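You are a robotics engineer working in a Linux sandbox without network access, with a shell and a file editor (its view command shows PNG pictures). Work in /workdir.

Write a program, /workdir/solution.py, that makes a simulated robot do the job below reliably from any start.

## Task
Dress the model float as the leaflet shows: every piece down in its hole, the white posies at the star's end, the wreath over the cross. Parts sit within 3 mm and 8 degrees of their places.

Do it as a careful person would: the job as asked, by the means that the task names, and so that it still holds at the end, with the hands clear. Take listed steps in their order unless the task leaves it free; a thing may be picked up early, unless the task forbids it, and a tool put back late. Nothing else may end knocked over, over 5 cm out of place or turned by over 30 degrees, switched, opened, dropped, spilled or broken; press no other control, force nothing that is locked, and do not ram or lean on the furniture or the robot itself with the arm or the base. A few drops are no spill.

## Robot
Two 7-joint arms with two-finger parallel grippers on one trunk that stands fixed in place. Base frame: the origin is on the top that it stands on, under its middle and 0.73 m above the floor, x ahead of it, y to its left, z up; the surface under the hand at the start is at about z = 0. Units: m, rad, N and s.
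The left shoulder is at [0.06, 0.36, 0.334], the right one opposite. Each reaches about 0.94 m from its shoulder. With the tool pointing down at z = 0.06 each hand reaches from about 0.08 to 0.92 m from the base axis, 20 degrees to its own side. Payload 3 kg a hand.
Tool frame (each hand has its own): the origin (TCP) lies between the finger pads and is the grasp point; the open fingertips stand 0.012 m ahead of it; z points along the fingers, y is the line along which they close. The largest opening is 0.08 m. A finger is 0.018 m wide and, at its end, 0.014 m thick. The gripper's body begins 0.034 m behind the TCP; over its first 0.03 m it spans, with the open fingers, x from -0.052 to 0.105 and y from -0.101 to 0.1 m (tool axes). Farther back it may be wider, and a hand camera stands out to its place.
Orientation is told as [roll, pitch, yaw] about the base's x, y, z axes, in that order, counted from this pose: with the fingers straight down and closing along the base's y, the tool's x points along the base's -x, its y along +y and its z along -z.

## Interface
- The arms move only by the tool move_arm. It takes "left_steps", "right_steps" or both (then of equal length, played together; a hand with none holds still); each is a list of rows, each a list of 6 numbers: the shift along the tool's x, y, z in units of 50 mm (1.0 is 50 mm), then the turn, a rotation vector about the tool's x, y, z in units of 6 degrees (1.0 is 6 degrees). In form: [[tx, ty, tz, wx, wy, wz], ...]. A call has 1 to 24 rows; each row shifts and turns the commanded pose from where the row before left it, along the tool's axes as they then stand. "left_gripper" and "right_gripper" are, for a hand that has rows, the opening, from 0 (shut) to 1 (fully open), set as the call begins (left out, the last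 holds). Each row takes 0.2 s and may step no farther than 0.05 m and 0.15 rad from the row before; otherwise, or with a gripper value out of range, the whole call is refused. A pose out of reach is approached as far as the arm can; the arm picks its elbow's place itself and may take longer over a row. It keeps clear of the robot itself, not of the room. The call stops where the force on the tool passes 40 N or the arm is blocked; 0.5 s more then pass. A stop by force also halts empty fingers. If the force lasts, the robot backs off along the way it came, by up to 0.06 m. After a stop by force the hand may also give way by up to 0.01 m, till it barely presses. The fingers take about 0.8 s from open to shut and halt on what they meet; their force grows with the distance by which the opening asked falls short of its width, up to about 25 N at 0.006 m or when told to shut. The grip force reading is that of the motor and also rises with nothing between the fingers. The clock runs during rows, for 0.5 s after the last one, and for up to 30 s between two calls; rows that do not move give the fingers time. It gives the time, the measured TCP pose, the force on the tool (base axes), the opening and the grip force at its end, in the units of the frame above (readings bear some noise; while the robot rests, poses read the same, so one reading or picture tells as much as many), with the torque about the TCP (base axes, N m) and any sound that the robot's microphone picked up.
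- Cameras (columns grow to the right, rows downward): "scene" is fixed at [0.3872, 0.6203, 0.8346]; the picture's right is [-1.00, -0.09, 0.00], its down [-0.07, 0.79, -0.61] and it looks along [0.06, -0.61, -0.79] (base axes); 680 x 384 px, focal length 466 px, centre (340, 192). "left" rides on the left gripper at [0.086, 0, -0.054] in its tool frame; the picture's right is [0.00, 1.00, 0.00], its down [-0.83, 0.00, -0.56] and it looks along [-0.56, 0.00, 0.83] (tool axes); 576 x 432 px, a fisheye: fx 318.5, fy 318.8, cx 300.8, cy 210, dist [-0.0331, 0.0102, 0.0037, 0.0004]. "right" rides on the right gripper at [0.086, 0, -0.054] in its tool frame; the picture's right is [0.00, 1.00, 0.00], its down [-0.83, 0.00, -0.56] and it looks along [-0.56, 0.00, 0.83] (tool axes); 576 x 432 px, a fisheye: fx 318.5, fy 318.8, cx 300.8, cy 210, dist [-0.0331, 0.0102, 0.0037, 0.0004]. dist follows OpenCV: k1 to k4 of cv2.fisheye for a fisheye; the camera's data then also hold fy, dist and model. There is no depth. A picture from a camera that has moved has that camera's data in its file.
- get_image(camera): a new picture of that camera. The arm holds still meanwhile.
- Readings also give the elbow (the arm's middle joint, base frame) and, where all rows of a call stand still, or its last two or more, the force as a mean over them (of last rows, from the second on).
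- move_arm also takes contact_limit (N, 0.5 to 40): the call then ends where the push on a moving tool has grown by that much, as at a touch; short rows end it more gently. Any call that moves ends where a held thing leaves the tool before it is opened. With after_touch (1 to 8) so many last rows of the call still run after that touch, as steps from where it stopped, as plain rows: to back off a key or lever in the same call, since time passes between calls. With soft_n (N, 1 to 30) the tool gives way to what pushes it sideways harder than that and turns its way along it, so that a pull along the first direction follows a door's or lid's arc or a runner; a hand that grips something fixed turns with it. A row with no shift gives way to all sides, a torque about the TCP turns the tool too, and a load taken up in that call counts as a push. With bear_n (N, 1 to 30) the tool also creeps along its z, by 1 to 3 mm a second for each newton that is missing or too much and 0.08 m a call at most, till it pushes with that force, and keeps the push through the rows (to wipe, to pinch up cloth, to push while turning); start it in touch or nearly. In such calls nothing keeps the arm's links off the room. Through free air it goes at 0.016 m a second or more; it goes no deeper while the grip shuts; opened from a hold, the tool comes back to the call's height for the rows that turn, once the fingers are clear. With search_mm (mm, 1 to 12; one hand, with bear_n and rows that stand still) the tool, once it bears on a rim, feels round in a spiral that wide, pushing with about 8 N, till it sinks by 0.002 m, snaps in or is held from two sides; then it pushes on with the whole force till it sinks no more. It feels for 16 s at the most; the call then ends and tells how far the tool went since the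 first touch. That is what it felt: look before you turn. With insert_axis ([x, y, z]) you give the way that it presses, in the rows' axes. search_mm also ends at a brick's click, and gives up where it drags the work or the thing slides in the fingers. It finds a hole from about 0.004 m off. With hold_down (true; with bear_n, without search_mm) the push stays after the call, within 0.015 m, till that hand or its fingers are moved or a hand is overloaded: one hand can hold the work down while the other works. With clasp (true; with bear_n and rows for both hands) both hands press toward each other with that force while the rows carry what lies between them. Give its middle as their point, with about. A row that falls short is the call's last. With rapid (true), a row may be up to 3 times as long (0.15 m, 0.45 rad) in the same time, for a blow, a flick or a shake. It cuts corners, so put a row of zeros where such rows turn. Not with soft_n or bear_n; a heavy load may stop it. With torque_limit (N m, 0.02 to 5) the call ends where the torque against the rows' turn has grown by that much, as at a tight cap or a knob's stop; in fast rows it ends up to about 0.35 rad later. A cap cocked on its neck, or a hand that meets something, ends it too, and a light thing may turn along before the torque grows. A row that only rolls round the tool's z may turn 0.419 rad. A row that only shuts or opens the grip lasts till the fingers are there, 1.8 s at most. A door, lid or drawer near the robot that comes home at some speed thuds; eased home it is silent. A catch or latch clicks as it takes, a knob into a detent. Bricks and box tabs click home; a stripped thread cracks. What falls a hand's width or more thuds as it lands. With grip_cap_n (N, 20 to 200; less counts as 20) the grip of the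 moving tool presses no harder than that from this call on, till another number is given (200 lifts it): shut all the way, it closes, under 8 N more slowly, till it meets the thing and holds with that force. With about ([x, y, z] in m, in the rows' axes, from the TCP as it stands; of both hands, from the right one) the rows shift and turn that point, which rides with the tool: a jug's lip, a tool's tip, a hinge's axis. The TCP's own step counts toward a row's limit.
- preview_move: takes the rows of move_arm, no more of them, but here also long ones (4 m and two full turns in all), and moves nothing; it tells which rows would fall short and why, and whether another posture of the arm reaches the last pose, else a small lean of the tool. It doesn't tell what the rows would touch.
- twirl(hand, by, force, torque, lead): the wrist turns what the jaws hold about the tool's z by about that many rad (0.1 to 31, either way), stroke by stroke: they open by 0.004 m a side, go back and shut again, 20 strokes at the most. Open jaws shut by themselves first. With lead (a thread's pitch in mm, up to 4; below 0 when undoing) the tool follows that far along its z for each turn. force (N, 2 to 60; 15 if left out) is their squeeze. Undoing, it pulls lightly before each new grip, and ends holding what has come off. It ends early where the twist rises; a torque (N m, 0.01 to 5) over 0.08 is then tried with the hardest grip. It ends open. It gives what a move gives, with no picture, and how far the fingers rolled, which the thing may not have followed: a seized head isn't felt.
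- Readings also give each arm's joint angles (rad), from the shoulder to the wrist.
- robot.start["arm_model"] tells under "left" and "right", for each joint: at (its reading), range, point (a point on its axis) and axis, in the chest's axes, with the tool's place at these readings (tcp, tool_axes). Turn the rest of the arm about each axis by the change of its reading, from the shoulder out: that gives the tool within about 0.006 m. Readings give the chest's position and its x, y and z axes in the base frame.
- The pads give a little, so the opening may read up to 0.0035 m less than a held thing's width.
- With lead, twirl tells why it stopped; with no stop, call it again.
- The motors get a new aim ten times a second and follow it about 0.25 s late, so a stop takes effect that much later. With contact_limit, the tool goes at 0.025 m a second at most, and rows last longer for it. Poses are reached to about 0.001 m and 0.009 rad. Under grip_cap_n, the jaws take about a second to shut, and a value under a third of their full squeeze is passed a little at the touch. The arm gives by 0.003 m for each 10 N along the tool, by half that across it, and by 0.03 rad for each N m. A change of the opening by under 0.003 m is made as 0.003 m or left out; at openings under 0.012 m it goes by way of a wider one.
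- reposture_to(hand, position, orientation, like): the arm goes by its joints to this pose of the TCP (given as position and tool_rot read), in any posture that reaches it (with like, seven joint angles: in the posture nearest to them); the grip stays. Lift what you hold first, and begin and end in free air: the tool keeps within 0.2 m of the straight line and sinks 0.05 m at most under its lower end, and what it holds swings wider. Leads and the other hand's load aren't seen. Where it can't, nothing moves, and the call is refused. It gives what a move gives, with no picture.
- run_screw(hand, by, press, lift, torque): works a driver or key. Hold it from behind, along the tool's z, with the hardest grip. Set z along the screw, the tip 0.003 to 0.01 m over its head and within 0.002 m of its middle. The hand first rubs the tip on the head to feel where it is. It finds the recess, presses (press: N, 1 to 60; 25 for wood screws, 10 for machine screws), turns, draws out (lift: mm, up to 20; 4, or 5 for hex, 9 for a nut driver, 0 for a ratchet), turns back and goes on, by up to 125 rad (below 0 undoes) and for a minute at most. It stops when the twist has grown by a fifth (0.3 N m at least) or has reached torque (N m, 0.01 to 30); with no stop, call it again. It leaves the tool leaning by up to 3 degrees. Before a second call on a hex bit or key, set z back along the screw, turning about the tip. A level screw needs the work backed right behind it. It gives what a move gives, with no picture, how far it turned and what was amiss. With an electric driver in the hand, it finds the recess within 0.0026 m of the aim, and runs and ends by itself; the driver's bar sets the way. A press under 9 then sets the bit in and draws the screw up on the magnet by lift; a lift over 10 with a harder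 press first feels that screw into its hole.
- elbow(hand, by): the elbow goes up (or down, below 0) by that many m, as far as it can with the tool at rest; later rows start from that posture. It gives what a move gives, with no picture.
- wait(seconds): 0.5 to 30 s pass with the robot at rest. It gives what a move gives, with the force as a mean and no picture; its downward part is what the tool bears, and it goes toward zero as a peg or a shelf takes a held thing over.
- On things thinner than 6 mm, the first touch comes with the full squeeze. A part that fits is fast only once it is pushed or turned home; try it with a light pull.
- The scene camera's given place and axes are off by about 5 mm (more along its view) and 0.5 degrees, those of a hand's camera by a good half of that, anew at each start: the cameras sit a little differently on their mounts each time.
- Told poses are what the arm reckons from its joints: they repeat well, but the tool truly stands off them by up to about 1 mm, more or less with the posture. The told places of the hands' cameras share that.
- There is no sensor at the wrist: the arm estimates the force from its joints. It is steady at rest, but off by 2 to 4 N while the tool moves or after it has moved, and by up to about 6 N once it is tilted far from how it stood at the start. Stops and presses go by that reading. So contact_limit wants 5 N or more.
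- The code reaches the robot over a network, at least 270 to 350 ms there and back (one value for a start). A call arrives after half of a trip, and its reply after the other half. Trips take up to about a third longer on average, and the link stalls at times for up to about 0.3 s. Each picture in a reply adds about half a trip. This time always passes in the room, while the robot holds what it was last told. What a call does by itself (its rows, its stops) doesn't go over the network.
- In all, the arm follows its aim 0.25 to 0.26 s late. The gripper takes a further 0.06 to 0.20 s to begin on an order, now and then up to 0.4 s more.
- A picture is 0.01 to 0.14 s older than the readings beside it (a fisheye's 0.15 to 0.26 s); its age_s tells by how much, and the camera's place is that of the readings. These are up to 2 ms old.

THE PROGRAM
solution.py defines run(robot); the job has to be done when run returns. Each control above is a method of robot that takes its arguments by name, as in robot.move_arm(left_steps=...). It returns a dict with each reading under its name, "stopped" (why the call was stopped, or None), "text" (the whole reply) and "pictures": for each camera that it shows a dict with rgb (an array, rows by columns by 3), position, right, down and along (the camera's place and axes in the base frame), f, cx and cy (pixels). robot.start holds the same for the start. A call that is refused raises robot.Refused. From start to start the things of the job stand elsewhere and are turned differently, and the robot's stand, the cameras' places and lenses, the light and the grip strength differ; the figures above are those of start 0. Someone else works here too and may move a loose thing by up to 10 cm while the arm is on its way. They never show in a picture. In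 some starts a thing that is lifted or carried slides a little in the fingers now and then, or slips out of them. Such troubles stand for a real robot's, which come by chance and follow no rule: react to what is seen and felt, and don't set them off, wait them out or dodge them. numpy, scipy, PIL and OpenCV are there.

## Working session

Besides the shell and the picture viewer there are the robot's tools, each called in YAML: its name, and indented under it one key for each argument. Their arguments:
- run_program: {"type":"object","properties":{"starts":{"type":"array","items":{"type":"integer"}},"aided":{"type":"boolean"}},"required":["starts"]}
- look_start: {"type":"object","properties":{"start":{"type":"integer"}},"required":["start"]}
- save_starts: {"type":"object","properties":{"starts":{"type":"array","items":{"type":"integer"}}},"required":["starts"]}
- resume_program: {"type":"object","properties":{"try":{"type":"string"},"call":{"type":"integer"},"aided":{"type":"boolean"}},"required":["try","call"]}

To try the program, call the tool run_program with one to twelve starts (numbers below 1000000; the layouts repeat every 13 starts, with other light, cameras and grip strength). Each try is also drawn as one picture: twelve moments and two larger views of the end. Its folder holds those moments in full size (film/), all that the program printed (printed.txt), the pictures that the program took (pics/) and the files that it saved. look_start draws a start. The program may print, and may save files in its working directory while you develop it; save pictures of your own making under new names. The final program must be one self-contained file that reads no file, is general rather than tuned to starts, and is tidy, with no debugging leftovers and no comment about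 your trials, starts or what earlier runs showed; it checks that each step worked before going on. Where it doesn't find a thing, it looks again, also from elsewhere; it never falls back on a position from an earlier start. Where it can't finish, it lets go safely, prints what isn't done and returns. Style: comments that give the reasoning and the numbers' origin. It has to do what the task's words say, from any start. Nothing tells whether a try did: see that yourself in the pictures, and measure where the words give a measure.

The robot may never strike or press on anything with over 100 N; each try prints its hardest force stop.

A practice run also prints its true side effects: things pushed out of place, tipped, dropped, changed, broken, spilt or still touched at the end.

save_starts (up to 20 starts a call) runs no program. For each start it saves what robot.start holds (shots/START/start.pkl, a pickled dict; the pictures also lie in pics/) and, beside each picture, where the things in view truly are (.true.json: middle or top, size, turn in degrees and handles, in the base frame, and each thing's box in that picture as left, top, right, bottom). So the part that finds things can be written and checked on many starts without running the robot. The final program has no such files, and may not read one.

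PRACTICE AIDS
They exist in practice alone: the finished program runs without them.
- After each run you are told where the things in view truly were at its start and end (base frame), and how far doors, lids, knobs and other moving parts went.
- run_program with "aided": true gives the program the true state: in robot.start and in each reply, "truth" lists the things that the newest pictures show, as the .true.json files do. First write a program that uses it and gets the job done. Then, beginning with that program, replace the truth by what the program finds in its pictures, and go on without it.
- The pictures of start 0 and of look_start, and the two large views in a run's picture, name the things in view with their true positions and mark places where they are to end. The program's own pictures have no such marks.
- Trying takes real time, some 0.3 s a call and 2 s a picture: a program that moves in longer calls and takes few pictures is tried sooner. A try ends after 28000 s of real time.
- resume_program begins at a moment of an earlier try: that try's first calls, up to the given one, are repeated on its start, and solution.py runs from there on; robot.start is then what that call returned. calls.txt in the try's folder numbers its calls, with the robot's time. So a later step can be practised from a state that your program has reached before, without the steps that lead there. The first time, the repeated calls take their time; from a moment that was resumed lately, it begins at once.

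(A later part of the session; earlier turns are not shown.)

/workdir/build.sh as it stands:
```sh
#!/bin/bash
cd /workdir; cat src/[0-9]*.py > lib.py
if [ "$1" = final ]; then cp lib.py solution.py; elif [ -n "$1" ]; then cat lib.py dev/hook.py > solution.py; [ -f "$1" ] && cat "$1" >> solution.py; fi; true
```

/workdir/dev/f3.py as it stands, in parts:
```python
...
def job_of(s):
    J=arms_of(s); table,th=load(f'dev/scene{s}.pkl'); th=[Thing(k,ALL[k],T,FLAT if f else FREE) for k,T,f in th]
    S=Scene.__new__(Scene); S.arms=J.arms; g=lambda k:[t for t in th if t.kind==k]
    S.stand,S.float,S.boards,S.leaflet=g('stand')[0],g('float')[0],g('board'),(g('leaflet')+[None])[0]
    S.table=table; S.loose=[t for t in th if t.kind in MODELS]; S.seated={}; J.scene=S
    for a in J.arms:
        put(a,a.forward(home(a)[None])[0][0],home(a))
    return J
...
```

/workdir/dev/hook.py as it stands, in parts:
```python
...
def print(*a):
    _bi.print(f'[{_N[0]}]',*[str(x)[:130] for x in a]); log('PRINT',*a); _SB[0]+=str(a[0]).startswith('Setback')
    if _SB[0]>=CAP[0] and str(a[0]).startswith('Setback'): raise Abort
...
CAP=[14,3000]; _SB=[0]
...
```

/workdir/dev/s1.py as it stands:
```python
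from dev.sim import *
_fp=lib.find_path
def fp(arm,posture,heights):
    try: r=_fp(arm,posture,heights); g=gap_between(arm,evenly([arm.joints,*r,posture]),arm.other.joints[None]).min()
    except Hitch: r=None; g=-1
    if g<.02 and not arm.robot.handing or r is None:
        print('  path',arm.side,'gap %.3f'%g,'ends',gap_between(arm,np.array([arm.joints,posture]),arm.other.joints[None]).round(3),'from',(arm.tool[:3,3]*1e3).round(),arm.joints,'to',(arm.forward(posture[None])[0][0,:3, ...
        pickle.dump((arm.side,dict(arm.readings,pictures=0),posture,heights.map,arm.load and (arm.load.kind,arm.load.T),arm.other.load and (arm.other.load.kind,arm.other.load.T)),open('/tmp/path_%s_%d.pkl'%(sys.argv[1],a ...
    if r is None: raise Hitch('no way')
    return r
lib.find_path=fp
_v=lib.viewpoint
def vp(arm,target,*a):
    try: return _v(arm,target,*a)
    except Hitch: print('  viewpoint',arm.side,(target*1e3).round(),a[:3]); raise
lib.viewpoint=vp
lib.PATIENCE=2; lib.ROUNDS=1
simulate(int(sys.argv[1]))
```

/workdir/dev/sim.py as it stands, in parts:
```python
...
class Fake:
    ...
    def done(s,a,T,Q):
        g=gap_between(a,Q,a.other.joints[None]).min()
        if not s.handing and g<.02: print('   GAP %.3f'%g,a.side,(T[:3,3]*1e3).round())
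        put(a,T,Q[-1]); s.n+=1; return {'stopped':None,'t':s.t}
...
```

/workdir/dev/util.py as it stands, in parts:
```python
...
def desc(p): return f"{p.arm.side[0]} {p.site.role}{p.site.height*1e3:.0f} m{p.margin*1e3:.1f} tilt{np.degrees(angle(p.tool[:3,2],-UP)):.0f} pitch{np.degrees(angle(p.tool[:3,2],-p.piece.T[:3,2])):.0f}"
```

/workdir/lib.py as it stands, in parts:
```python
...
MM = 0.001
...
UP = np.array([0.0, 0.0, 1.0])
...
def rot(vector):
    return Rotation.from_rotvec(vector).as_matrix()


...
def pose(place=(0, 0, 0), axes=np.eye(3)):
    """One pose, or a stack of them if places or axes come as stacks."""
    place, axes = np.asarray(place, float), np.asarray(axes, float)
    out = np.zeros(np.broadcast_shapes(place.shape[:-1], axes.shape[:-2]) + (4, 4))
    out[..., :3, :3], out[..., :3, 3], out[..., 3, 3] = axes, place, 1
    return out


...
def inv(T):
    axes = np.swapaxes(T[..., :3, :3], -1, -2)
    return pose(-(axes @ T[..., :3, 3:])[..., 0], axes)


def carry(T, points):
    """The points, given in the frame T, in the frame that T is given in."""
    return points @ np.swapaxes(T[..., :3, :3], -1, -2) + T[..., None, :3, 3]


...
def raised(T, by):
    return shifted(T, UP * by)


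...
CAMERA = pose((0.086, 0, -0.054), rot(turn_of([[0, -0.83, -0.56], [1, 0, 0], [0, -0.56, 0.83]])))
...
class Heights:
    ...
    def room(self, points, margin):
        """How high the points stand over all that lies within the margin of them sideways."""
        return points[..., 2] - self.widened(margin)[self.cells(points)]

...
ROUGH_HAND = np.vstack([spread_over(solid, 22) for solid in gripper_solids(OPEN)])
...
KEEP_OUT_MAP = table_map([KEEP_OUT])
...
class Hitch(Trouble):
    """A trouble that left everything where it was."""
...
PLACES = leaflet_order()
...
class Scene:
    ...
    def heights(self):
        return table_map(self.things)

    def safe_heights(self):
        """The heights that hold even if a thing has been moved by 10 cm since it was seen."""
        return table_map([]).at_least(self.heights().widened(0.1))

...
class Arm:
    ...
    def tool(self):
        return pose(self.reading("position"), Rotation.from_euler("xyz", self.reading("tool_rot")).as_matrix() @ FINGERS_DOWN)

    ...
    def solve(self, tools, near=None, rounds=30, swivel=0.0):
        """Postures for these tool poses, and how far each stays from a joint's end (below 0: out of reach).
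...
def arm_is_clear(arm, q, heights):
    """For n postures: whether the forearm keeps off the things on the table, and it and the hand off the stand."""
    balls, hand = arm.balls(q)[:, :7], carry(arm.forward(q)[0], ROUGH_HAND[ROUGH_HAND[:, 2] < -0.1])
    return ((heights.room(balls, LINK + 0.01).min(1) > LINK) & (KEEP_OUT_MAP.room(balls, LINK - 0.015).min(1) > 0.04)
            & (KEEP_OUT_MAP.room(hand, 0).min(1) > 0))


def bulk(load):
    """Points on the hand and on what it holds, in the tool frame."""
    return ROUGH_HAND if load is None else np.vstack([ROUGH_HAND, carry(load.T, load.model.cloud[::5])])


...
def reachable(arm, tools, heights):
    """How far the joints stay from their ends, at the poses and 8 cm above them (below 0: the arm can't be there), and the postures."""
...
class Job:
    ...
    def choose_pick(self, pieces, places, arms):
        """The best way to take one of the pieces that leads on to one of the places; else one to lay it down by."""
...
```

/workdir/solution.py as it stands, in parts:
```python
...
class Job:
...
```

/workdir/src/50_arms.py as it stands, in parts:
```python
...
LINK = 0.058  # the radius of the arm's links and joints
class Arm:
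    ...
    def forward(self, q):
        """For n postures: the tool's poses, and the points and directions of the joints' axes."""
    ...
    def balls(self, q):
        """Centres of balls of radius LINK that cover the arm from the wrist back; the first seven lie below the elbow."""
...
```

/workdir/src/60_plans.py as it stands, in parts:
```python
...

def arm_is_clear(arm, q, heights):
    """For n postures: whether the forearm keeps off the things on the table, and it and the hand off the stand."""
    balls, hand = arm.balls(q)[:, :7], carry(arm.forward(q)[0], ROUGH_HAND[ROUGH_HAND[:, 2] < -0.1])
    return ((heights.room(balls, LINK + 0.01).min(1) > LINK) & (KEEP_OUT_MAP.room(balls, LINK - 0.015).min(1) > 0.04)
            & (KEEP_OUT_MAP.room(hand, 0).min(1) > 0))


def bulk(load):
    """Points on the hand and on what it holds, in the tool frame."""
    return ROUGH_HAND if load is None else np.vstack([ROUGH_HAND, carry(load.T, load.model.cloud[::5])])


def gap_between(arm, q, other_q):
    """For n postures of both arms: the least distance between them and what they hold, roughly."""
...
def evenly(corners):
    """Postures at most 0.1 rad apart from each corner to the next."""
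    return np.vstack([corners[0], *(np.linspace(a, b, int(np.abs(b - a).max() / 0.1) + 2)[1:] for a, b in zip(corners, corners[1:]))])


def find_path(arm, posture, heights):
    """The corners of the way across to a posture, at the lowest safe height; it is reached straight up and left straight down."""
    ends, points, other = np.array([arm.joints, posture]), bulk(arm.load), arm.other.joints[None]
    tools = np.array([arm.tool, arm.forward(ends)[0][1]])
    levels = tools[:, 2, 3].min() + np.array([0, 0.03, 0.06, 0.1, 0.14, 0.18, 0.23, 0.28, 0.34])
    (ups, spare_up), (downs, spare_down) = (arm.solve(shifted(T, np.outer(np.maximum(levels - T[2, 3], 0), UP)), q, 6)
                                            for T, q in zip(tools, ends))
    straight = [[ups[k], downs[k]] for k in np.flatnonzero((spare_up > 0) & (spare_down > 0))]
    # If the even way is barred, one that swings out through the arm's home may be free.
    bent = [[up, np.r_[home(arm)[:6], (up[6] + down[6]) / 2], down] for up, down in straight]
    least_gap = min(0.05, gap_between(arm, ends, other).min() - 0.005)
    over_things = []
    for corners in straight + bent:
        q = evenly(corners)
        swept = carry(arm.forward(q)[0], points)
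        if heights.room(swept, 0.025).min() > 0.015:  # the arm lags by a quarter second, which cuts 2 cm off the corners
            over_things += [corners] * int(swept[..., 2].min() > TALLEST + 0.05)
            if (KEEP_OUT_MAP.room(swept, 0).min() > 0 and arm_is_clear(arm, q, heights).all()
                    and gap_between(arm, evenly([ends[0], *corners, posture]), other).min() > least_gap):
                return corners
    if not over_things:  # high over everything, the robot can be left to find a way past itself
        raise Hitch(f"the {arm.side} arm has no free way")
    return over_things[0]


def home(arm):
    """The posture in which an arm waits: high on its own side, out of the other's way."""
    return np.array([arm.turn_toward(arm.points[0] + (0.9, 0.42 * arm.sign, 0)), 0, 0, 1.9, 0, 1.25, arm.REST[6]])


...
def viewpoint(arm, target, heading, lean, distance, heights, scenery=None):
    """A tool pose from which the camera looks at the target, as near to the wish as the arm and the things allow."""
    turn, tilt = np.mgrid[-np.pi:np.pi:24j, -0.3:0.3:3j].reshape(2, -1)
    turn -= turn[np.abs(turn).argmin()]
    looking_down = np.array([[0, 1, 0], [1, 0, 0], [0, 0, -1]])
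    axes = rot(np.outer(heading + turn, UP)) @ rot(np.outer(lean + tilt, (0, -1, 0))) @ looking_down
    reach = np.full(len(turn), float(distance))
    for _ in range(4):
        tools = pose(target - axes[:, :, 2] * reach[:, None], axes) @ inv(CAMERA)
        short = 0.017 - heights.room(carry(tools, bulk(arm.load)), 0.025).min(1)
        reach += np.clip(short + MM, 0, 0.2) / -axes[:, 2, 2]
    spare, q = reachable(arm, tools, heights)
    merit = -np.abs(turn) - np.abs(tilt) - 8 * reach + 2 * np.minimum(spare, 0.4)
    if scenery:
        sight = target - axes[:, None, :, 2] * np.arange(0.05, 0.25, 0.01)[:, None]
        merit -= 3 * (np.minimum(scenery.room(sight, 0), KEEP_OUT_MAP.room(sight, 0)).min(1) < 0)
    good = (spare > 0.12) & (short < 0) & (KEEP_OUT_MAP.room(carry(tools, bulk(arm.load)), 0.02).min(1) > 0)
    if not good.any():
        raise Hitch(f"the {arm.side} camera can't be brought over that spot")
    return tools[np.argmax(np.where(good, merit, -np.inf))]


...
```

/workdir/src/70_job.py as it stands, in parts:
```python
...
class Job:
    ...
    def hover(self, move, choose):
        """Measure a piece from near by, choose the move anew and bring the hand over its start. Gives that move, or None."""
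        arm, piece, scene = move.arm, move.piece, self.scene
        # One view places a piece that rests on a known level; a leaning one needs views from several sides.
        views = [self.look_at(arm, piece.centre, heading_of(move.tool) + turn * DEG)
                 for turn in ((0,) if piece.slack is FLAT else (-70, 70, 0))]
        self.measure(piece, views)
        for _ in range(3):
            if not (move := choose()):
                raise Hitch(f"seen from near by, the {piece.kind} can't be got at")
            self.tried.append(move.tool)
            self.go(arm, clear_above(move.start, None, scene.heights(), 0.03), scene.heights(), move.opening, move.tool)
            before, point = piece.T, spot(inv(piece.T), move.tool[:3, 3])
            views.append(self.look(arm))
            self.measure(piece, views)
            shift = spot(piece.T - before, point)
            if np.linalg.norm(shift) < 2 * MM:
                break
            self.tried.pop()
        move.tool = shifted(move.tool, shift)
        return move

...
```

```bash
cd /workdir && export OMP_NUM_THREADS=1 OPENBLAS_NUM_THREADS=1 && cat > dev/t.py <<'E'
from dev.f3 import *
J=job_of(4); S=J.scene; arm=J.arms[0]; target=np.array([.259,.386,.012]); heights=S.safe_heights()
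turn, tilt = np.mgrid[-np.pi:np.pi:12j, -0.3:0.3:3j].reshape(2, -1)
axes = rot(np.outer(turn, UP)) @ rot(np.outer(.45 + tilt, (0, -1, 0))) @ np.array([[0, 1, 0], [1, 0, 0], [0, 0, -1]])
reach=np.full(len(turn),.2)
for _ in range(4):
    tools = pose(target - axes[:, :, 2] * reach[:, None], axes) @ inv(CAMERA)
    short = 0.017 - heights.room(carry(tools, bulk(arm.load)), 0.025).min(1)
    reach += np.clip(short + MM, 0, 0.2) / -axes[:, 2, 2]
q,sp=arm.solve(tools); sp2=arm.solve(raised(tools,.08),q,6)[1]; r=reachable(arm,tools,heights)[0]
ko=KEEP_OUT_MAP.room(carry(tools, bulk(arm.load)), 0.02).min(1)
for k in range(len(turn)): print(round(turn[k],1),round(.45+tilt[k],2),(tools[k,:3,3]*1e3).round(),'%.2f %.2f %.2f ko %.2f'%(sp[k],sp2[k],r[k],ko[k]),arm_is_clear(arm,q[k:k+1],heights)[0],q[k].round(1))
print(arm.range)
p=min(S.loose,key=lambda p:np.linalg.norm(p.centre-target))
for a in J.arms:
    k=J.choose_pick([p],[pl for pl in PLACES if pl.kind==p.kind],[a]); print(k and (desc(k),k.tool[:3,2],reachable(a,k.tool[None],S.heights())))
E
python -m dev.t
```

```text
-3.1 0.15 [234. 386. 124.] -1.00 -1.00 -1.00 ko -0.21 True [-0.2 -1.7  0.1  3.   0.2  1.3 -3.4]
-3.1 0.45 [269. 386. 126.] -1.00 -1.00 -1.00 ko 0.11 True [-0.1 -1.7 -0.   3.   0.   1.3 -3.3]
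-3.1 0.75 [302. 386. 118.] -1.00 -1.00 -1.00 ko 0.11 True [-0.1 -0.4 -0.   3.  -0.   0.6 -3.2]
-2.6 0.15 [238. 373. 124.] -1.00 -1.00 -1.00 ko -0.16 True [ 0.2 -1.7 -0.2  3.  -0.5  1.4 -2.3]
-2.6 0.45 [267. 391. 126.] -1.00 -1.00 -1.00 ko 0.11 True [-0.1 -1.7 -0.   3.  -0.1  1.3 -2.6]
-2.6 0.75 [295. 409. 118.] -1.00 -1.00 -1.00 ko 0.11 True [-0.2 -0.4 -0.   3.   0.1  0.6 -2.9]
-2.0 0.15 [249. 364. 124.] -1.00 -1.00 -1.00 ko -0.24 True [ 0.4 -1.7 -0.2  3.  -0.6  1.5 -1.5]
-2.0 0.45 [263. 395. 126.] -1.00 -1.00 -1.00 ko 0.01 True [-0.1 -1.7 -0.1  3.  -0.2  1.4 -2. ]
-2.0 0.75 [277. 425. 118.] -1.00 -1.00 -1.00 ko 0.11 True [-0.3 -0.6 -0.1  3.   0.1  0.6 -2.5]
-1.4 0.15 [263. 362. 124.] -1.00 -1.00 -1.00 ko -0.00 True [ 0.2 -0.8  0.1  3.  -0.4  0.9 -0.8]
-1.4 0.45 [258. 396. 126.] -1.00 -1.00 -1.00 ko 0.01 True [-0.  -1.7 -0.1  3.  -0.2  1.4 -1.4]
-1.4 0.75 [253. 429. 118.] -1.00 -1.00 -1.00 ko -0.00 True [-0.5 -1.7 -0.   3.   0.1  1.4 -1.9]
-0.9 0.15 [275. 367. 124.] -1.00 -1.00 -1.00 ko 0.11 True [ 0.  -0.4  0.1  3.  -0.3  0.8 -0.4]
-0.9 0.45 [253. 393. 126.] -1.00 -1.00 -1.00 ko 0.01 True [-0.  -1.7 -0.   3.  -0.1  1.4 -0.9]
-0.9 0.75 [231. 418. 118.] -1.00 -1.00 -1.00 ko -0.24 True [-0.5 -1.7  0.   3.   0.2  1.4 -1.4]
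-0.3 0.15 [283. 379. 124.] 0.05 0.11 0.05 ko 0.11 True [-0.  -0.3  0.   3.  -0.2  0.9 -0.2]
-0.3 0.45 [250. 389. 126.] -1.00 -1.00 -1.00 ko 0.03 True [-0.1 -1.5 -0.   3.  -0.1  1.3 -0.4]
-0.3 0.75 [218. 398. 118.] -1.00 -1.00 -1.00 ko -0.24 True [-0.4 -1.7  0.   3.   0.1  1.5 -0.7]
0.3 0.15 [283. 393. 124.] 0.07 0.12 0.07 ko 0.11 True [-0.1 -0.3 -0.   3.   0.   0.9  0.1]
0.3 0.45 [250. 383. 126.] -1.00 -1.00 -1.00 ko 0.03 True [-0.1 -1.3 -0.   3.   0.   1.2  0.1]
0.3 0.75 [218. 374. 118.] -1.00 -1.00 -1.00 ko -0.24 True [-0.1 -1.7 -0.   3.  -0.1  1.5  0.2]
0.9 0.15 [275. 405. 124.] -1.00 0.06 -1.00 ko 0.11 True [-0.2 -0.3 -0.1  3.   0.2  0.8  0.3]
0.9 0.45 [253. 379. 126.] -1.00 -1.00 -1.00 ko 0.05 True [-0.2 -1.7 -0.   3.   0.1  1.4  0.7]
0.9 0.75 [231. 354. 118.] -1.00 -1.00 -1.00 ko -0.23 True [ 0.2 -1.7 -0.1  3.  -0.2  1.5  1.1]
1.4 0.15 [263. 410. 124.] -1.00 -1.00 -1.00 ko 0.01 True [-0.4 -0.5 -0.2  3.   0.4  0.8  0.6]
1.4 0.45 [258. 376. 126.] -1.00 -1.00 -1.00 ko 0.01 True [-0.2 -1.7  0.   3.   0.2  1.4  1.2]
1.4 0.75 [253. 343. 118.] -1.00 -1.00 -1.00 ko -0.00 True [ 0.3 -1.7 -0.   3.  -0.2  1.4  1.7]
2.0 0.15 [249. 408. 124.] -1.00 -1.00 -1.00 ko -0.17 True [-0.7 -1.7  0.1  3.   0.5  1.5  1.2]
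2.0 0.45 [263. 377. 126.] -1.00 -1.00 -1.00 ko 0.01 True [-0.2 -1.7  0.   3.   0.2  1.4  1.7]
2.0 0.75 [277. 347. 118.] -1.00 -1.00 -1.00 ko 0.11 True [ 0.1 -0.8  0.   3.  -0.2  0.7  2.3]
2.6 0.15 [238. 399. 124.] -1.00 -1.00 -1.00 ko -0.22 True [-0.6 -1.7  0.2  3.   0.6  1.5  1.9]
2.6 0.45 [267. 381. 126.] -1.00 -1.00 -1.00 ko 0.11 True [-0.2 -1.7  0.   3.   0.1  1.3  2.3]
2.6 0.75 [295. 363. 118.] -1.00 -1.00 -1.00 ko 0.11 True [-0.  -0.5  0.   3.  -0.1  0.6 -3.6]
3.1 0.15 [234. 386. 124.] -1.00 -1.00 -1.00 ko -0.21 True [-0.2 -1.7  0.1  3.   0.2  1.3 -3.4]
3.1 0.45 [269. 386. 126.] -1.00 -1.00 -1.00 ko 0.11 True [-0.1 -1.7 -0.   3.   0.   1.3 -3.3]
3.1 0.75 [302. 386. 118.] -1.00 -1.00 -1.00 ko 0.11 True [-0.1 -0.4 -0.   3.  -0.   0.6 -3.2]
[[-2.86  2.86]
 [-1.73  1.73]
 [-2.86  2.86]
 [ 0.1   3.04]
 [-2.86  2.86]
 [-0.58  3.12]
 [-3.65  2.08]]
('l head45 m9.0 tilt35 pitch50', array([-0.39, -0.43, -0.81]), (array([0.13]), array([[-0.4 ,  0.26,  0.06,  2.85,  0.45,  0.65,  0.17]])))
('r foot17 m9.0 tilt6 pitch90', array([-0.  ,  0.1 , -0.99]), (array([0.22]), array([[ 1.08,  1.12,  0.33,  1.22, -0.37,  0.77, -2.6 ]])))
```

```bash
cd /workdir && export OMP_NUM_THREADS=1 OPENBLAS_NUM_THREADS=1 && cat > dev/t.py <<'E'
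from dev.sub import *
A='src/50_arms.py'; P='src/60_plans.py'; J='src/70_job.py'
cut(P,'def arm_is_clear','def bulk','''def forearm_is_clear(arm, q, heights):
    """For n postures: whether the forearm keeps off the things on the table."""
    return heights.room(arm.balls(q)[:, :7], LINK + 0.01).min(1) > LINK


def keeps_off_stand(arm, q):
    hand = carry(arm.forward(q)[0], ROUGH_HAND[ROUGH_HAND[:, 2] < -0.1])
    return (KEEP_OUT_MAP.room(arm.balls(q)[:, :7], LINK - 0.015).min(1) > 0.04) & (KEEP_OUT_MAP.room(hand, 0).min(1) > 0)


def arm_is_clear(arm, q, heights):
    return forearm_is_clear(arm, q, heights) & keeps_off_stand(arm, q)


''')
cut(P,'    least_gap = min(','def home(','''    best, best_gap = None, -np.inf
    for corners in straight + bent:
        q = evenly(corners)
        swept = carry(arm.forward(q)[0], points)
        # The arm lags by a quarter second, which cuts 2 cm off the corners.
        if heights.room(swept, 0.025).min() > 0.015 and forearm_is_clear(arm, q, heights).all():
            # The robot guards against meeting itself, but may then refuse; so of the ways, the one with most room is taken.
            gap = gap_between(arm, evenly([ends[0], *corners, posture]), other).min()
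            gap -= 0.1 * (KEEP_OUT_MAP.room(swept, 0).min() < 0 or not keeps_off_stand(arm, q).all())
            if gap > best_gap + 0.005:
                best, best_gap = corners, gap
            if gap > min(0.05, gap_between(arm, ends, other).min() - 0.005):
                break
    if best is None:
        raise Hitch(f"the {arm.side} arm has no free way")
    return best


''')
sub(P,'-0.3:0.3:3j]','-0.6:0.6:5j]')
sub(P,'merit = -np.abs(turn) - np.abs(tilt) -','merit = -np.abs(turn) - 5 * tilt ** 2 -')
sub(J,'''        # One view places a piece''','''        self.tried.append(move.tool)
        # One view places a piece''')
sub(J,'''            if not (move := choose()):''','''            self.tried.pop()
            if not (move := choose()):''')
sub(J,'''                break
            self.tried.pop()
''','''                break
''')
E
python -m dev.t && ./build.sh && sed -i 's/^lib.PATIENCE=2.*/lib.PATIENCE=3; lib.ROUNDS=1/; s/^simulate(int.*/for s in sys.argv[1:]: simulate(int(s))/' dev/s1.py && sed -i 's/if not s.handing and g<.02/if not s.handing and g<.01/' dev/sim.py && (timeout 570 python -m dev.s1 3 4 7 2 > /tmp/s7.txt 2>&1 &  timeout 570 python -m dev.s1 12 22 10 5 > /tmp/s8.txt 2>&1; wait); cat /tmp/s7.txt /tmp/s8.txt | cut -c1-330
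```

```text
start 3
   handover knocker right
   handover white posy right
   handover lantern right
The float is dressed.
3 robot t 993 calls 337 repostures 77 cpu 98
start 4
   handover white posy right
The float is dressed.
4 robot t 923 calls 309 repostures 67 cpu 96
start 7
   LAID/PUSHED white posy [ 550. -440.    0.] tilt 85
   handover white posy right
The float is dressed.
7 robot t 980 calls 343 repostures 76 cpu 102
start 2
   handover knocker right
   handover candlestick right
   handover white posy right
   handover pink posy right
Setback: seen from near by, the lantern can't be got at.
  path right gap 0.019 ends [0.06 0.03] from [112. 175. 119.] [ 0.86  0.35  0.56  2.36 -0.45  0.36  0.24] to [156. 220. 119.] [ 1.16  0.45  0.23  2.05  0.08  0.69 -1.88] other [ 0.98  0.   -1.42  1.9   0.    1.25 -0.79] look_at
  path right gap 0.006 ends [0.54 0.03] from [ 567. -596.  396.] [-0.44  0.    0.    1.9   0.    1.25 -0.79] to [  1. 174. 182.] [ 2.27  0.27 -0.47  2.2  -0.57  0.86 -1.04] other [ 1.55  0.   -1.99  1.9   0.    1.25 -0.79] look_at
   GAP 0.006 right [  1. 174. 182.]
  path right gap 0.006 ends [0.03 0.54] from [  1. 174. 182.] [ 2.27  0.27 -0.47  2.2  -0.57  0.86 -1.04] to [ 567. -596.  396.] [-0.44  0.    0.    1.9   0.    1.25 -0.79] other [ 1.55  0.   -1.99  1.9   0.    1.25 -0.79] go
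   GAP 0.006 right [517. -39. 277.]
  path right gap 0.010 ends [0.54 0.03] from [ 567. -596.  396.] [-0.44  0.    0.    1.9   0.    1.25 -0.79] to [  1. 173. 182.] [ 2.27  0.26 -0.47  2.21 -0.59  0.84 -1.05] other [ 1.55  0.   -1.99  1.9   0.    1.25 -0.79] look_at
   GAP 0.005 right [  1. 173. 212.]
   LAID/PUSHED lantern [ 33. 178.   0.] tilt 88
  path right gap 0.010 ends [0.03 0.54] from [  1. 173. 182.] [ 2.27  0.26 -0.47  2.21 -0.59  0.84 -1.05] to [ 567. -596.  396.] [-0.44  0.    0.    1.9   0.    1.25 -0.79] other [ 1.55  0.   -1.99  1.9   0.    1.25 -0.79] go
   GAP 0.005 right [514. -42. 293.]
  path right gap 0.020 ends [0.54 0.11] from [ 567. -596.  396.] [-0.44  0.    0.    1.9   0.    1.25 -0.79] to [-22. 166. 113.] [ 2.49  0.49 -0.6   2.19 -0.69  0.79 -0.87] other [ 1.55  0.   -1.99  1.9   0.    1.25 -0.79] look_at
  path right gap 0.017 ends [0.1  0.23] from [ 13. 174.  49.] [ 2.43  0.64 -0.64  2.22 -0.66  0.49 -0.84] to [245. -77. 243.] [ 0.92 -0.56  0.03  2.87  0.22  0.79  1.73] other [ 1.55  0.   -1.99  1.9   0.    1.25 -0.79] look_at
The float is dressed.
2 robot t 1132 calls 399 repostures 117 cpu 111
start 12
   handover knocker right
   handover candlestick right
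   LAID/PUSHED candlestick [ 470. -480.    0.] tilt 94
   handover candlestick right
   LAID/PUSHED lantern [ 44. 157.   0.] tilt 88
   handover lantern right
The float is dressed.
12 robot t 1140 calls 402 repostures 110 cpu 117
start 22
   handover candlestick right
  path right gap 0.006 ends [0.53 0.02] from [ 566. -597.  396.] [-0.44  0.    0.    1.9   0.    1.25 -0.79] to [118. 195. 128.] [ 1.29  0.4   0.18  2.08 -0.07  0.82  0.17] other [ 1.23  0.   -1.67  1.9   0.    1.25 -0.79] look_at
   GAP 0.006 right [118. 195. 158.]
  path right gap 0.017 ends [0.02 0.02] from [118. 195. 128.] [ 1.29  0.4   0.18  2.08 -0.07  0.82  0.17] to [129. 201. 128.] [ 1.36  0.38  0.11  2.12 -0.27  0.71 -1.02] other [ 1.23  0.   -1.67  1.9   0.    1.25 -0.79] look_at
  path right gap 0.017 ends [0.02 0.03] from [129. 201. 128.] [ 1.36  0.38  0.11  2.12 -0.27  0.71 -1.02] to [122. 195. 128.] [ 1.32  0.4   0.16  2.08 -0.14  0.81 -0.18] other [ 1.23  0.   -1.67  1.9   0.    1.25 -0.79] look_at
   LAID/PUSHED lantern [ 42. 159.   0.] tilt 88
   handover candlestick right
Setback: the lantern can't be got at.
Setback: seen from near by, the lantern can't be got at.
Setback: seen from near by, the lantern can't be got at.
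Not in place: lantern.
22 robot t 1021 calls 357 repostures 102 cpu 128
start 10
   handover knocker right
   handover knocker right
   handover white posy right
   LAID/PUSHED pink posy [ 530. -440.    0.] tilt 85
   handover pink posy right
   LAID/PUSHED lantern [ 57. 164.   0.] tilt 88
   LAID/PUSHED lantern [ 17. 133.   0.] tilt 88
The float is dressed.
10 robot t 1148 calls 402 repostures 112 cpu 110
start 5
   handover knocker right
   handover pink posy right
  path right gap 0.011 ends [0.25 0.06] from [ 343. -183.  178.] [ 0.51 -0.37  0.06  2.92  0.04  0.59 -0.13] to [125. 211. 126.] [0.95 0.39 0.49 2.26 0.61 0.34 1.58] other [ 0.98  0.   -1.41  1.9   0.    1.25 -0.79] look_at
   handover lantern right
The float is dressed.
5 robot t 1008 calls 349 repostures 87 cpu 101
```

```bash
cd /workdir && cat > dev/r2.py <<'E'
ROUNDS=1; CAP[:]=[8,900]
_due=Job.due
_KEEP=[PLACES[0],PLACES[1],PLACES[2]]+[p for p in PLACES if p.on is PLACES[2]]+PLACES[-2:]
Job.due=lambda self,step:[p for p in _due(self,step) if p in _KEEP]
E
./build.sh dev/r2.py && python -c "import ast;ast.parse(open('solution.py').read())"
```

```text
(no output)
```

run_program:
  starts: [0,3,7,8]
  aided: true

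```text
start 0: the program ran to its end; ended at 517 s after 338 calls; force stops 0; side effects: none; picture: runs/016_start0/film.png
truly, at the start (base frame, m): model float middle [0.446, -0.024, 0.054], turned 136.0 degrees; white posy middle [0.717, -0.156, 0.044], turned 135.0 degrees; pink posy middle [0.661, -0.347, 0.013], turned 97.0 degrees; brass knocker middle [0.629, -0.068, 0.029], turned 135.0 degrees; gilt candlestick middle [0.669, -0.204, 0.034], turned 135.0 degrees; gilt candlestick middle [0.777, -0.211, 0.026], turned 21.0 degrees; little taper middle [0.581, -0.116, 0.037], turned 135.0 degrees; little lantern middle [0.621, -0.252, 0.054], turned 135.0 degrees; little lantern middle [0.577, -0.208, 0.054], turned 135.0 degrees; little taper middle [0.533, -0.164, 0.037], turned 135.0 degrees; wooden cross middle [0.529, -0.256, 0.076], turned 135.0 degrees; yellow wreath middle [0.334, 0.187, 0.027], turned 132.0 degrees; pink posy middle [0.292, 0.233, 0.044], turned 132.0 degrees; white posy middle [0.25, 0.279, 0.044], turned 132.0 degrees; little taper middle [0.283, 0.142, 0.037], turned 132.0 degrees; gilt candlestick middle [0.242, 0.188, 0.034], turned 132.0 degrees
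truly, at the end (base frame, m): model float middle [0.446, -0.024, 0.054], turned 136.0 degrees; white posy middle [0.719, -0.155, 0.044], turned 134.0 degrees; pink posy middle [0.661, -0.347, 0.013], turned 97.0 degrees; brass knocker middle [0.535, 0.067, 0.089], turned 136.0 degrees; gilt candlestick middle [0.671, -0.202, 0.034], turned 134.0 degrees; gilt candlestick middle [0.521, 0.005, 0.122], turned 36.0 degrees; little taper middle [0.52, 0.004, 0.166], turned 134.0 degrees; little lantern middle [0.622, -0.25, 0.054], turned 134.0 degrees; little lantern middle [0.579, -0.205, 0.054], turned 134.0 degrees; little taper middle [0.536, -0.161, 0.037], turned 134.0 degrees; wooden cross middle [0.446, -0.025, 0.185], turned 136.0 degrees; yellow wreath middle [0.447, -0.024, 0.228], turned 102.0 degrees; pink posy middle [0.292, 0.233, 0.044], turned 132.0 degrees; white posy middle [0.25, 0.279, 0.044], turned 132.0 degrees; little taper middle [0.283, 0.142, 0.037], turned 132.0 degrees; gilt candlestick middle [0.242, 0.188, 0.034], turned 132.0 degrees
[62] Setback: the right hand didn't get to its aim: stopped in row 5 (right hand): the held thing left the tool; the commanded pose is 
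[338] Not in place: candlestick, candlestick, candlestick, white posy, white posy, pink posy, pink posy, lantern, lantern, lantern, lant
[338] END cpu 75 rss 225 MB t 516

start 3: the program ran to its end; ended at 700 s after 428 calls; force stops 0; side effects: none; picture: runs/016_start3/film.png
truly, at the start (base frame, m): model float middle [0.451, 0.031, 0.054], turned -60.0 degrees; white posy middle [0.64, -0.332, 0.013], turned 169.0 degrees; pink posy middle [0.744, -0.237, 0.013], turned 153.0 degrees; brass knocker middle [0.752, -0.068, 0.009], turned -51.0 degrees; gilt candlestick middle [0.703, -0.275, 0.026], turned -49.0 degrees; gilt candlestick middle [0.625, -0.16, 0.034], turned 135.0 degrees; little taper middle [0.581, -0.116, 0.037], turned 135.0 degrees; little lantern middle [0.621, -0.252, 0.054], turned 135.0 degrees; little lantern middle [0.577, -0.208, 0.054], turned 135.0 degrees; little taper middle [0.533, -0.164, 0.037], turned 135.0 degrees; wooden cross middle [0.529, -0.256, 0.076], turned 135.0 degrees; yellow wreath middle [0.356, 0.205, 0.027], turned 135.0 degrees; pink posy middle [0.313, 0.249, 0.044], turned 135.0 degrees; white posy middle [0.269, 0.293, 0.044], turned 135.0 degrees; little taper middle [0.308, 0.157, 0.037], turned 135.0 degrees; gilt candlestick middle [0.264, 0.201, 0.034], turned 135.0 degrees
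truly, at the end (base frame, m): model float middle [0.451, 0.031, 0.054], turned -60.0 degrees; white posy middle [0.64, -0.332, 0.013], turned 169.0 degrees; pink posy middle [0.744, -0.237, 0.013], turned 153.0 degrees; brass knocker middle [0.341, -0.032, 0.089], turned -60.0 degrees; gilt candlestick middle [0.372, 0.025, 0.122], turned -2.0 degrees; gilt candlestick middle [0.625, -0.159, 0.034], turned 135.0 degrees; little taper middle [0.373, 0.025, 0.166], turned 163.0 degrees; little lantern middle [0.62, -0.251, 0.054], turned 135.0 degrees; little lantern middle [0.577, -0.207, 0.054], turned 135.0 degrees; little taper middle [0.533, -0.164, 0.037], turned 135.0 degrees; wooden cross middle [0.451, 0.031, 0.185], turned 120.0 degrees; yellow wreath middle [0.452, 0.03, 0.228], turned 123.0 degrees; pink posy middle [0.313, 0.249, 0.044], turned 135.0 degrees; white posy middle [0.269, 0.293, 0.044], turned 135.0 degrees; little taper middle [0.308, 0.157, 0.037], turned 135.0 degrees; gilt candlestick middle [0.264, 0.201, 0.034], turned 135.0 degrees
[216] Setback: the cross doesn't go into its place.
[230] Setback: the cross doesn't go into its place.
[273] Setback: the wreath didn't stay in its place.
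[351] Setback: the wreath didn't stay in its place.
[428] Not in place: candlestick, candlestick, candlestick, white posy, white posy, pink posy, pink posy, lantern, lantern, lantern, lant
[428] END cpu 92 rss 233 MB t 700

start 7: the program ran to its end; ended at 762 s after 447 calls; force stops 0; side effects: none; picture: runs/016_start7/film.png
truly, at the start (base frame, m): model float middle [0.42, 0.043, 0.054], turned 132.0 degrees; white posy middle [0.732, -0.217, 0.013], turned 134.0 degrees; pink posy middle [0.666, -0.123, 0.044], turned 138.0 degrees; brass knocker middle [0.62, -0.082, 0.029], turned 138.0 degrees; gilt candlestick middle [0.67, -0.313, 0.026], turned -131.0 degrees; gilt candlestick middle [0.696, -0.248, 0.026], turned 165.0 degrees; little taper middle [0.574, -0.132, 0.037], turned 138.0 degrees; little lantern middle [0.621, -0.266, 0.054], turned 138.0 degrees; little lantern middle [0.575, -0.224, 0.054], turned 138.0 degrees; little taper middle [0.529, -0.183, 0.037], turned 138.0 degrees; wooden cross middle [0.53, -0.275, 0.076], turned 138.0 degrees; yellow wreath middle [0.356, 0.205, 0.027], turned 135.0 degrees; pink posy middle [0.313, 0.249, 0.044], turned 135.0 degrees; white posy middle [0.269, 0.293, 0.044], turned 135.0 degrees; little taper middle [0.308, 0.157, 0.037], turned 135.0 degrees; gilt candlestick middle [0.264, 0.201, 0.034], turned 135.0 degrees
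truly, at the end (base frame, m): model float middle [0.42, 0.043, 0.054], turned 132.0 degrees; white posy middle [0.732, -0.217, 0.013], turned 134.0 degrees; pink posy middle [0.664, -0.121, 0.044], turned 138.0 degrees; brass knocker middle [0.515, 0.127, 0.089], turned 131.0 degrees; gilt candlestick middle [0.497, 0.065, 0.122], turned -88.0 degrees; gilt candlestick middle [0.696, -0.248, 0.026], turned 165.0 degrees; little taper middle [0.497, 0.066, 0.166], turned 143.0 degrees; little lantern middle [0.62, -0.264, 0.054], turned 138.0 degrees; little lantern middle [0.574, -0.223, 0.054], turned 138.0 degrees; little taper middle [0.528, -0.181, 0.037], turned 138.0 degrees; wooden cross middle [0.42, 0.042, 0.185], turned 132.0 degrees; yellow wreath middle [0.42, 0.041, 0.228], turned 137.0 degrees; pink posy middle [0.313, 0.25, 0.044], turned 135.0 degrees; white posy middle [0.269, 0.294, 0.044], turned 135.0 degrees; little taper middle [0.308, 0.158, 0.037], turned 135.0 degrees; gilt candlestick middle [0.264, 0.202, 0.034], turned 135.0 degrees
[170] Setback: the taper didn't stay in its place.
[261] Setback: the wreath didn't stay in its place.
[309] Setback: the wreath can't be got at.
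[315] Setback: the wreath can't be got at.
[321] Setback: the wreath can't be got at.
[390] Setback: the wreath didn't stay in its place.
[440] Setback: the wreath can't be got at.
[447] Setback: the wreath isn't where it was.
ABORTED at 447 t 761.3 seated 5

start 8: the program ran to its end; ended at 391 s after 214 calls; force stops 0; side effects: none; picture: runs/016_start8/film.png
truly, at the start (base frame, m): model float middle [0.422, -0.003, 0.054], turned -50.0 degrees; white posy middle [0.75, -0.22, 0.013], turned 54.0 degrees; pink posy middle [0.654, -0.295, 0.019], turned 52.0 degrees; brass knocker middle [0.556, -0.053, 0.009], turned 40.0 degrees; gilt candlestick middle [0.73, -0.236, 0.026], turned 95.0 degrees; gilt candlestick middle [0.684, -0.257, 0.026], turned 163.0 degrees; little taper middle [0.581, -0.116, 0.037], turned 135.0 degrees; little lantern middle [0.621, -0.252, 0.054], turned 135.0 degrees; little lantern middle [0.577, -0.208, 0.054], turned 135.0 degrees; little taper middle [0.533, -0.164, 0.037], turned 135.0 degrees; wooden cross middle [0.529, -0.256, 0.076], turned 135.0 degrees; yellow wreath middle [0.356, 0.205, 0.027], turned 135.0 degrees; pink posy middle [0.313, 0.249, 0.044], turned 135.0 degrees; white posy middle [0.269, 0.293, 0.044], turned 135.0 degrees; little taper middle [0.308, 0.157, 0.037], turned 135.0 degrees; gilt candlestick middle [0.264, 0.201, 0.034], turned 135.0 degrees
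truly, at the end (base frame, m): model float middle [0.422, -0.003, 0.054], turned -50.0 degrees; white posy middle [0.75, -0.22, 0.013], turned 54.0 degrees; pink posy middle [0.654, -0.295, 0.019], turned 52.0 degrees; brass knocker middle [0.324, -0.084, 0.089], turned -51.0 degrees; gilt candlestick middle [0.73, -0.236, 0.026], turned 95.0 degrees; gilt candlestick middle [0.684, -0.257, 0.026], turned 163.0 degrees; little taper middle [0.581, -0.116, 0.037], turned 135.0 degrees; little lantern middle [0.621, -0.252, 0.054], turned 135.0 degrees; little lantern middle [0.577, -0.208, 0.054], turned 135.0 degrees; little taper middle [0.533, -0.164, 0.037], turned 135.0 degrees; wooden cross middle [0.529, -0.256, 0.076], turned 135.0 degrees; yellow wreath middle [0.356, 0.205, 0.027], turned 135.0 degrees; pink posy middle [0.313, 0.249, 0.044], turned 135.0 degrees; white posy middle [0.269, 0.293, 0.044], turned 135.0 degrees; little taper middle [0.308, 0.157, 0.037], turned 135.0 degrees; gilt candlestick middle [0.264, 0.201, 0.034], turned 135.0 degrees
[128] Setback: the right hand can't get there from its posture.
[128] Setback: no mound is to be seen.
[167] Setback: the right hand can't get there from its posture.
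[170] Setback: the right hand can't get there from its posture.
[205] Setback: the right hand can't get there from its posture.
[209] Setback: the right hand can't get there from its posture.
[212] Setback: the right hand can't get there from its posture.
[214] Setback: the right hand can't get there from its posture.
ABORTED at 214 t 388.3 seated 1
```

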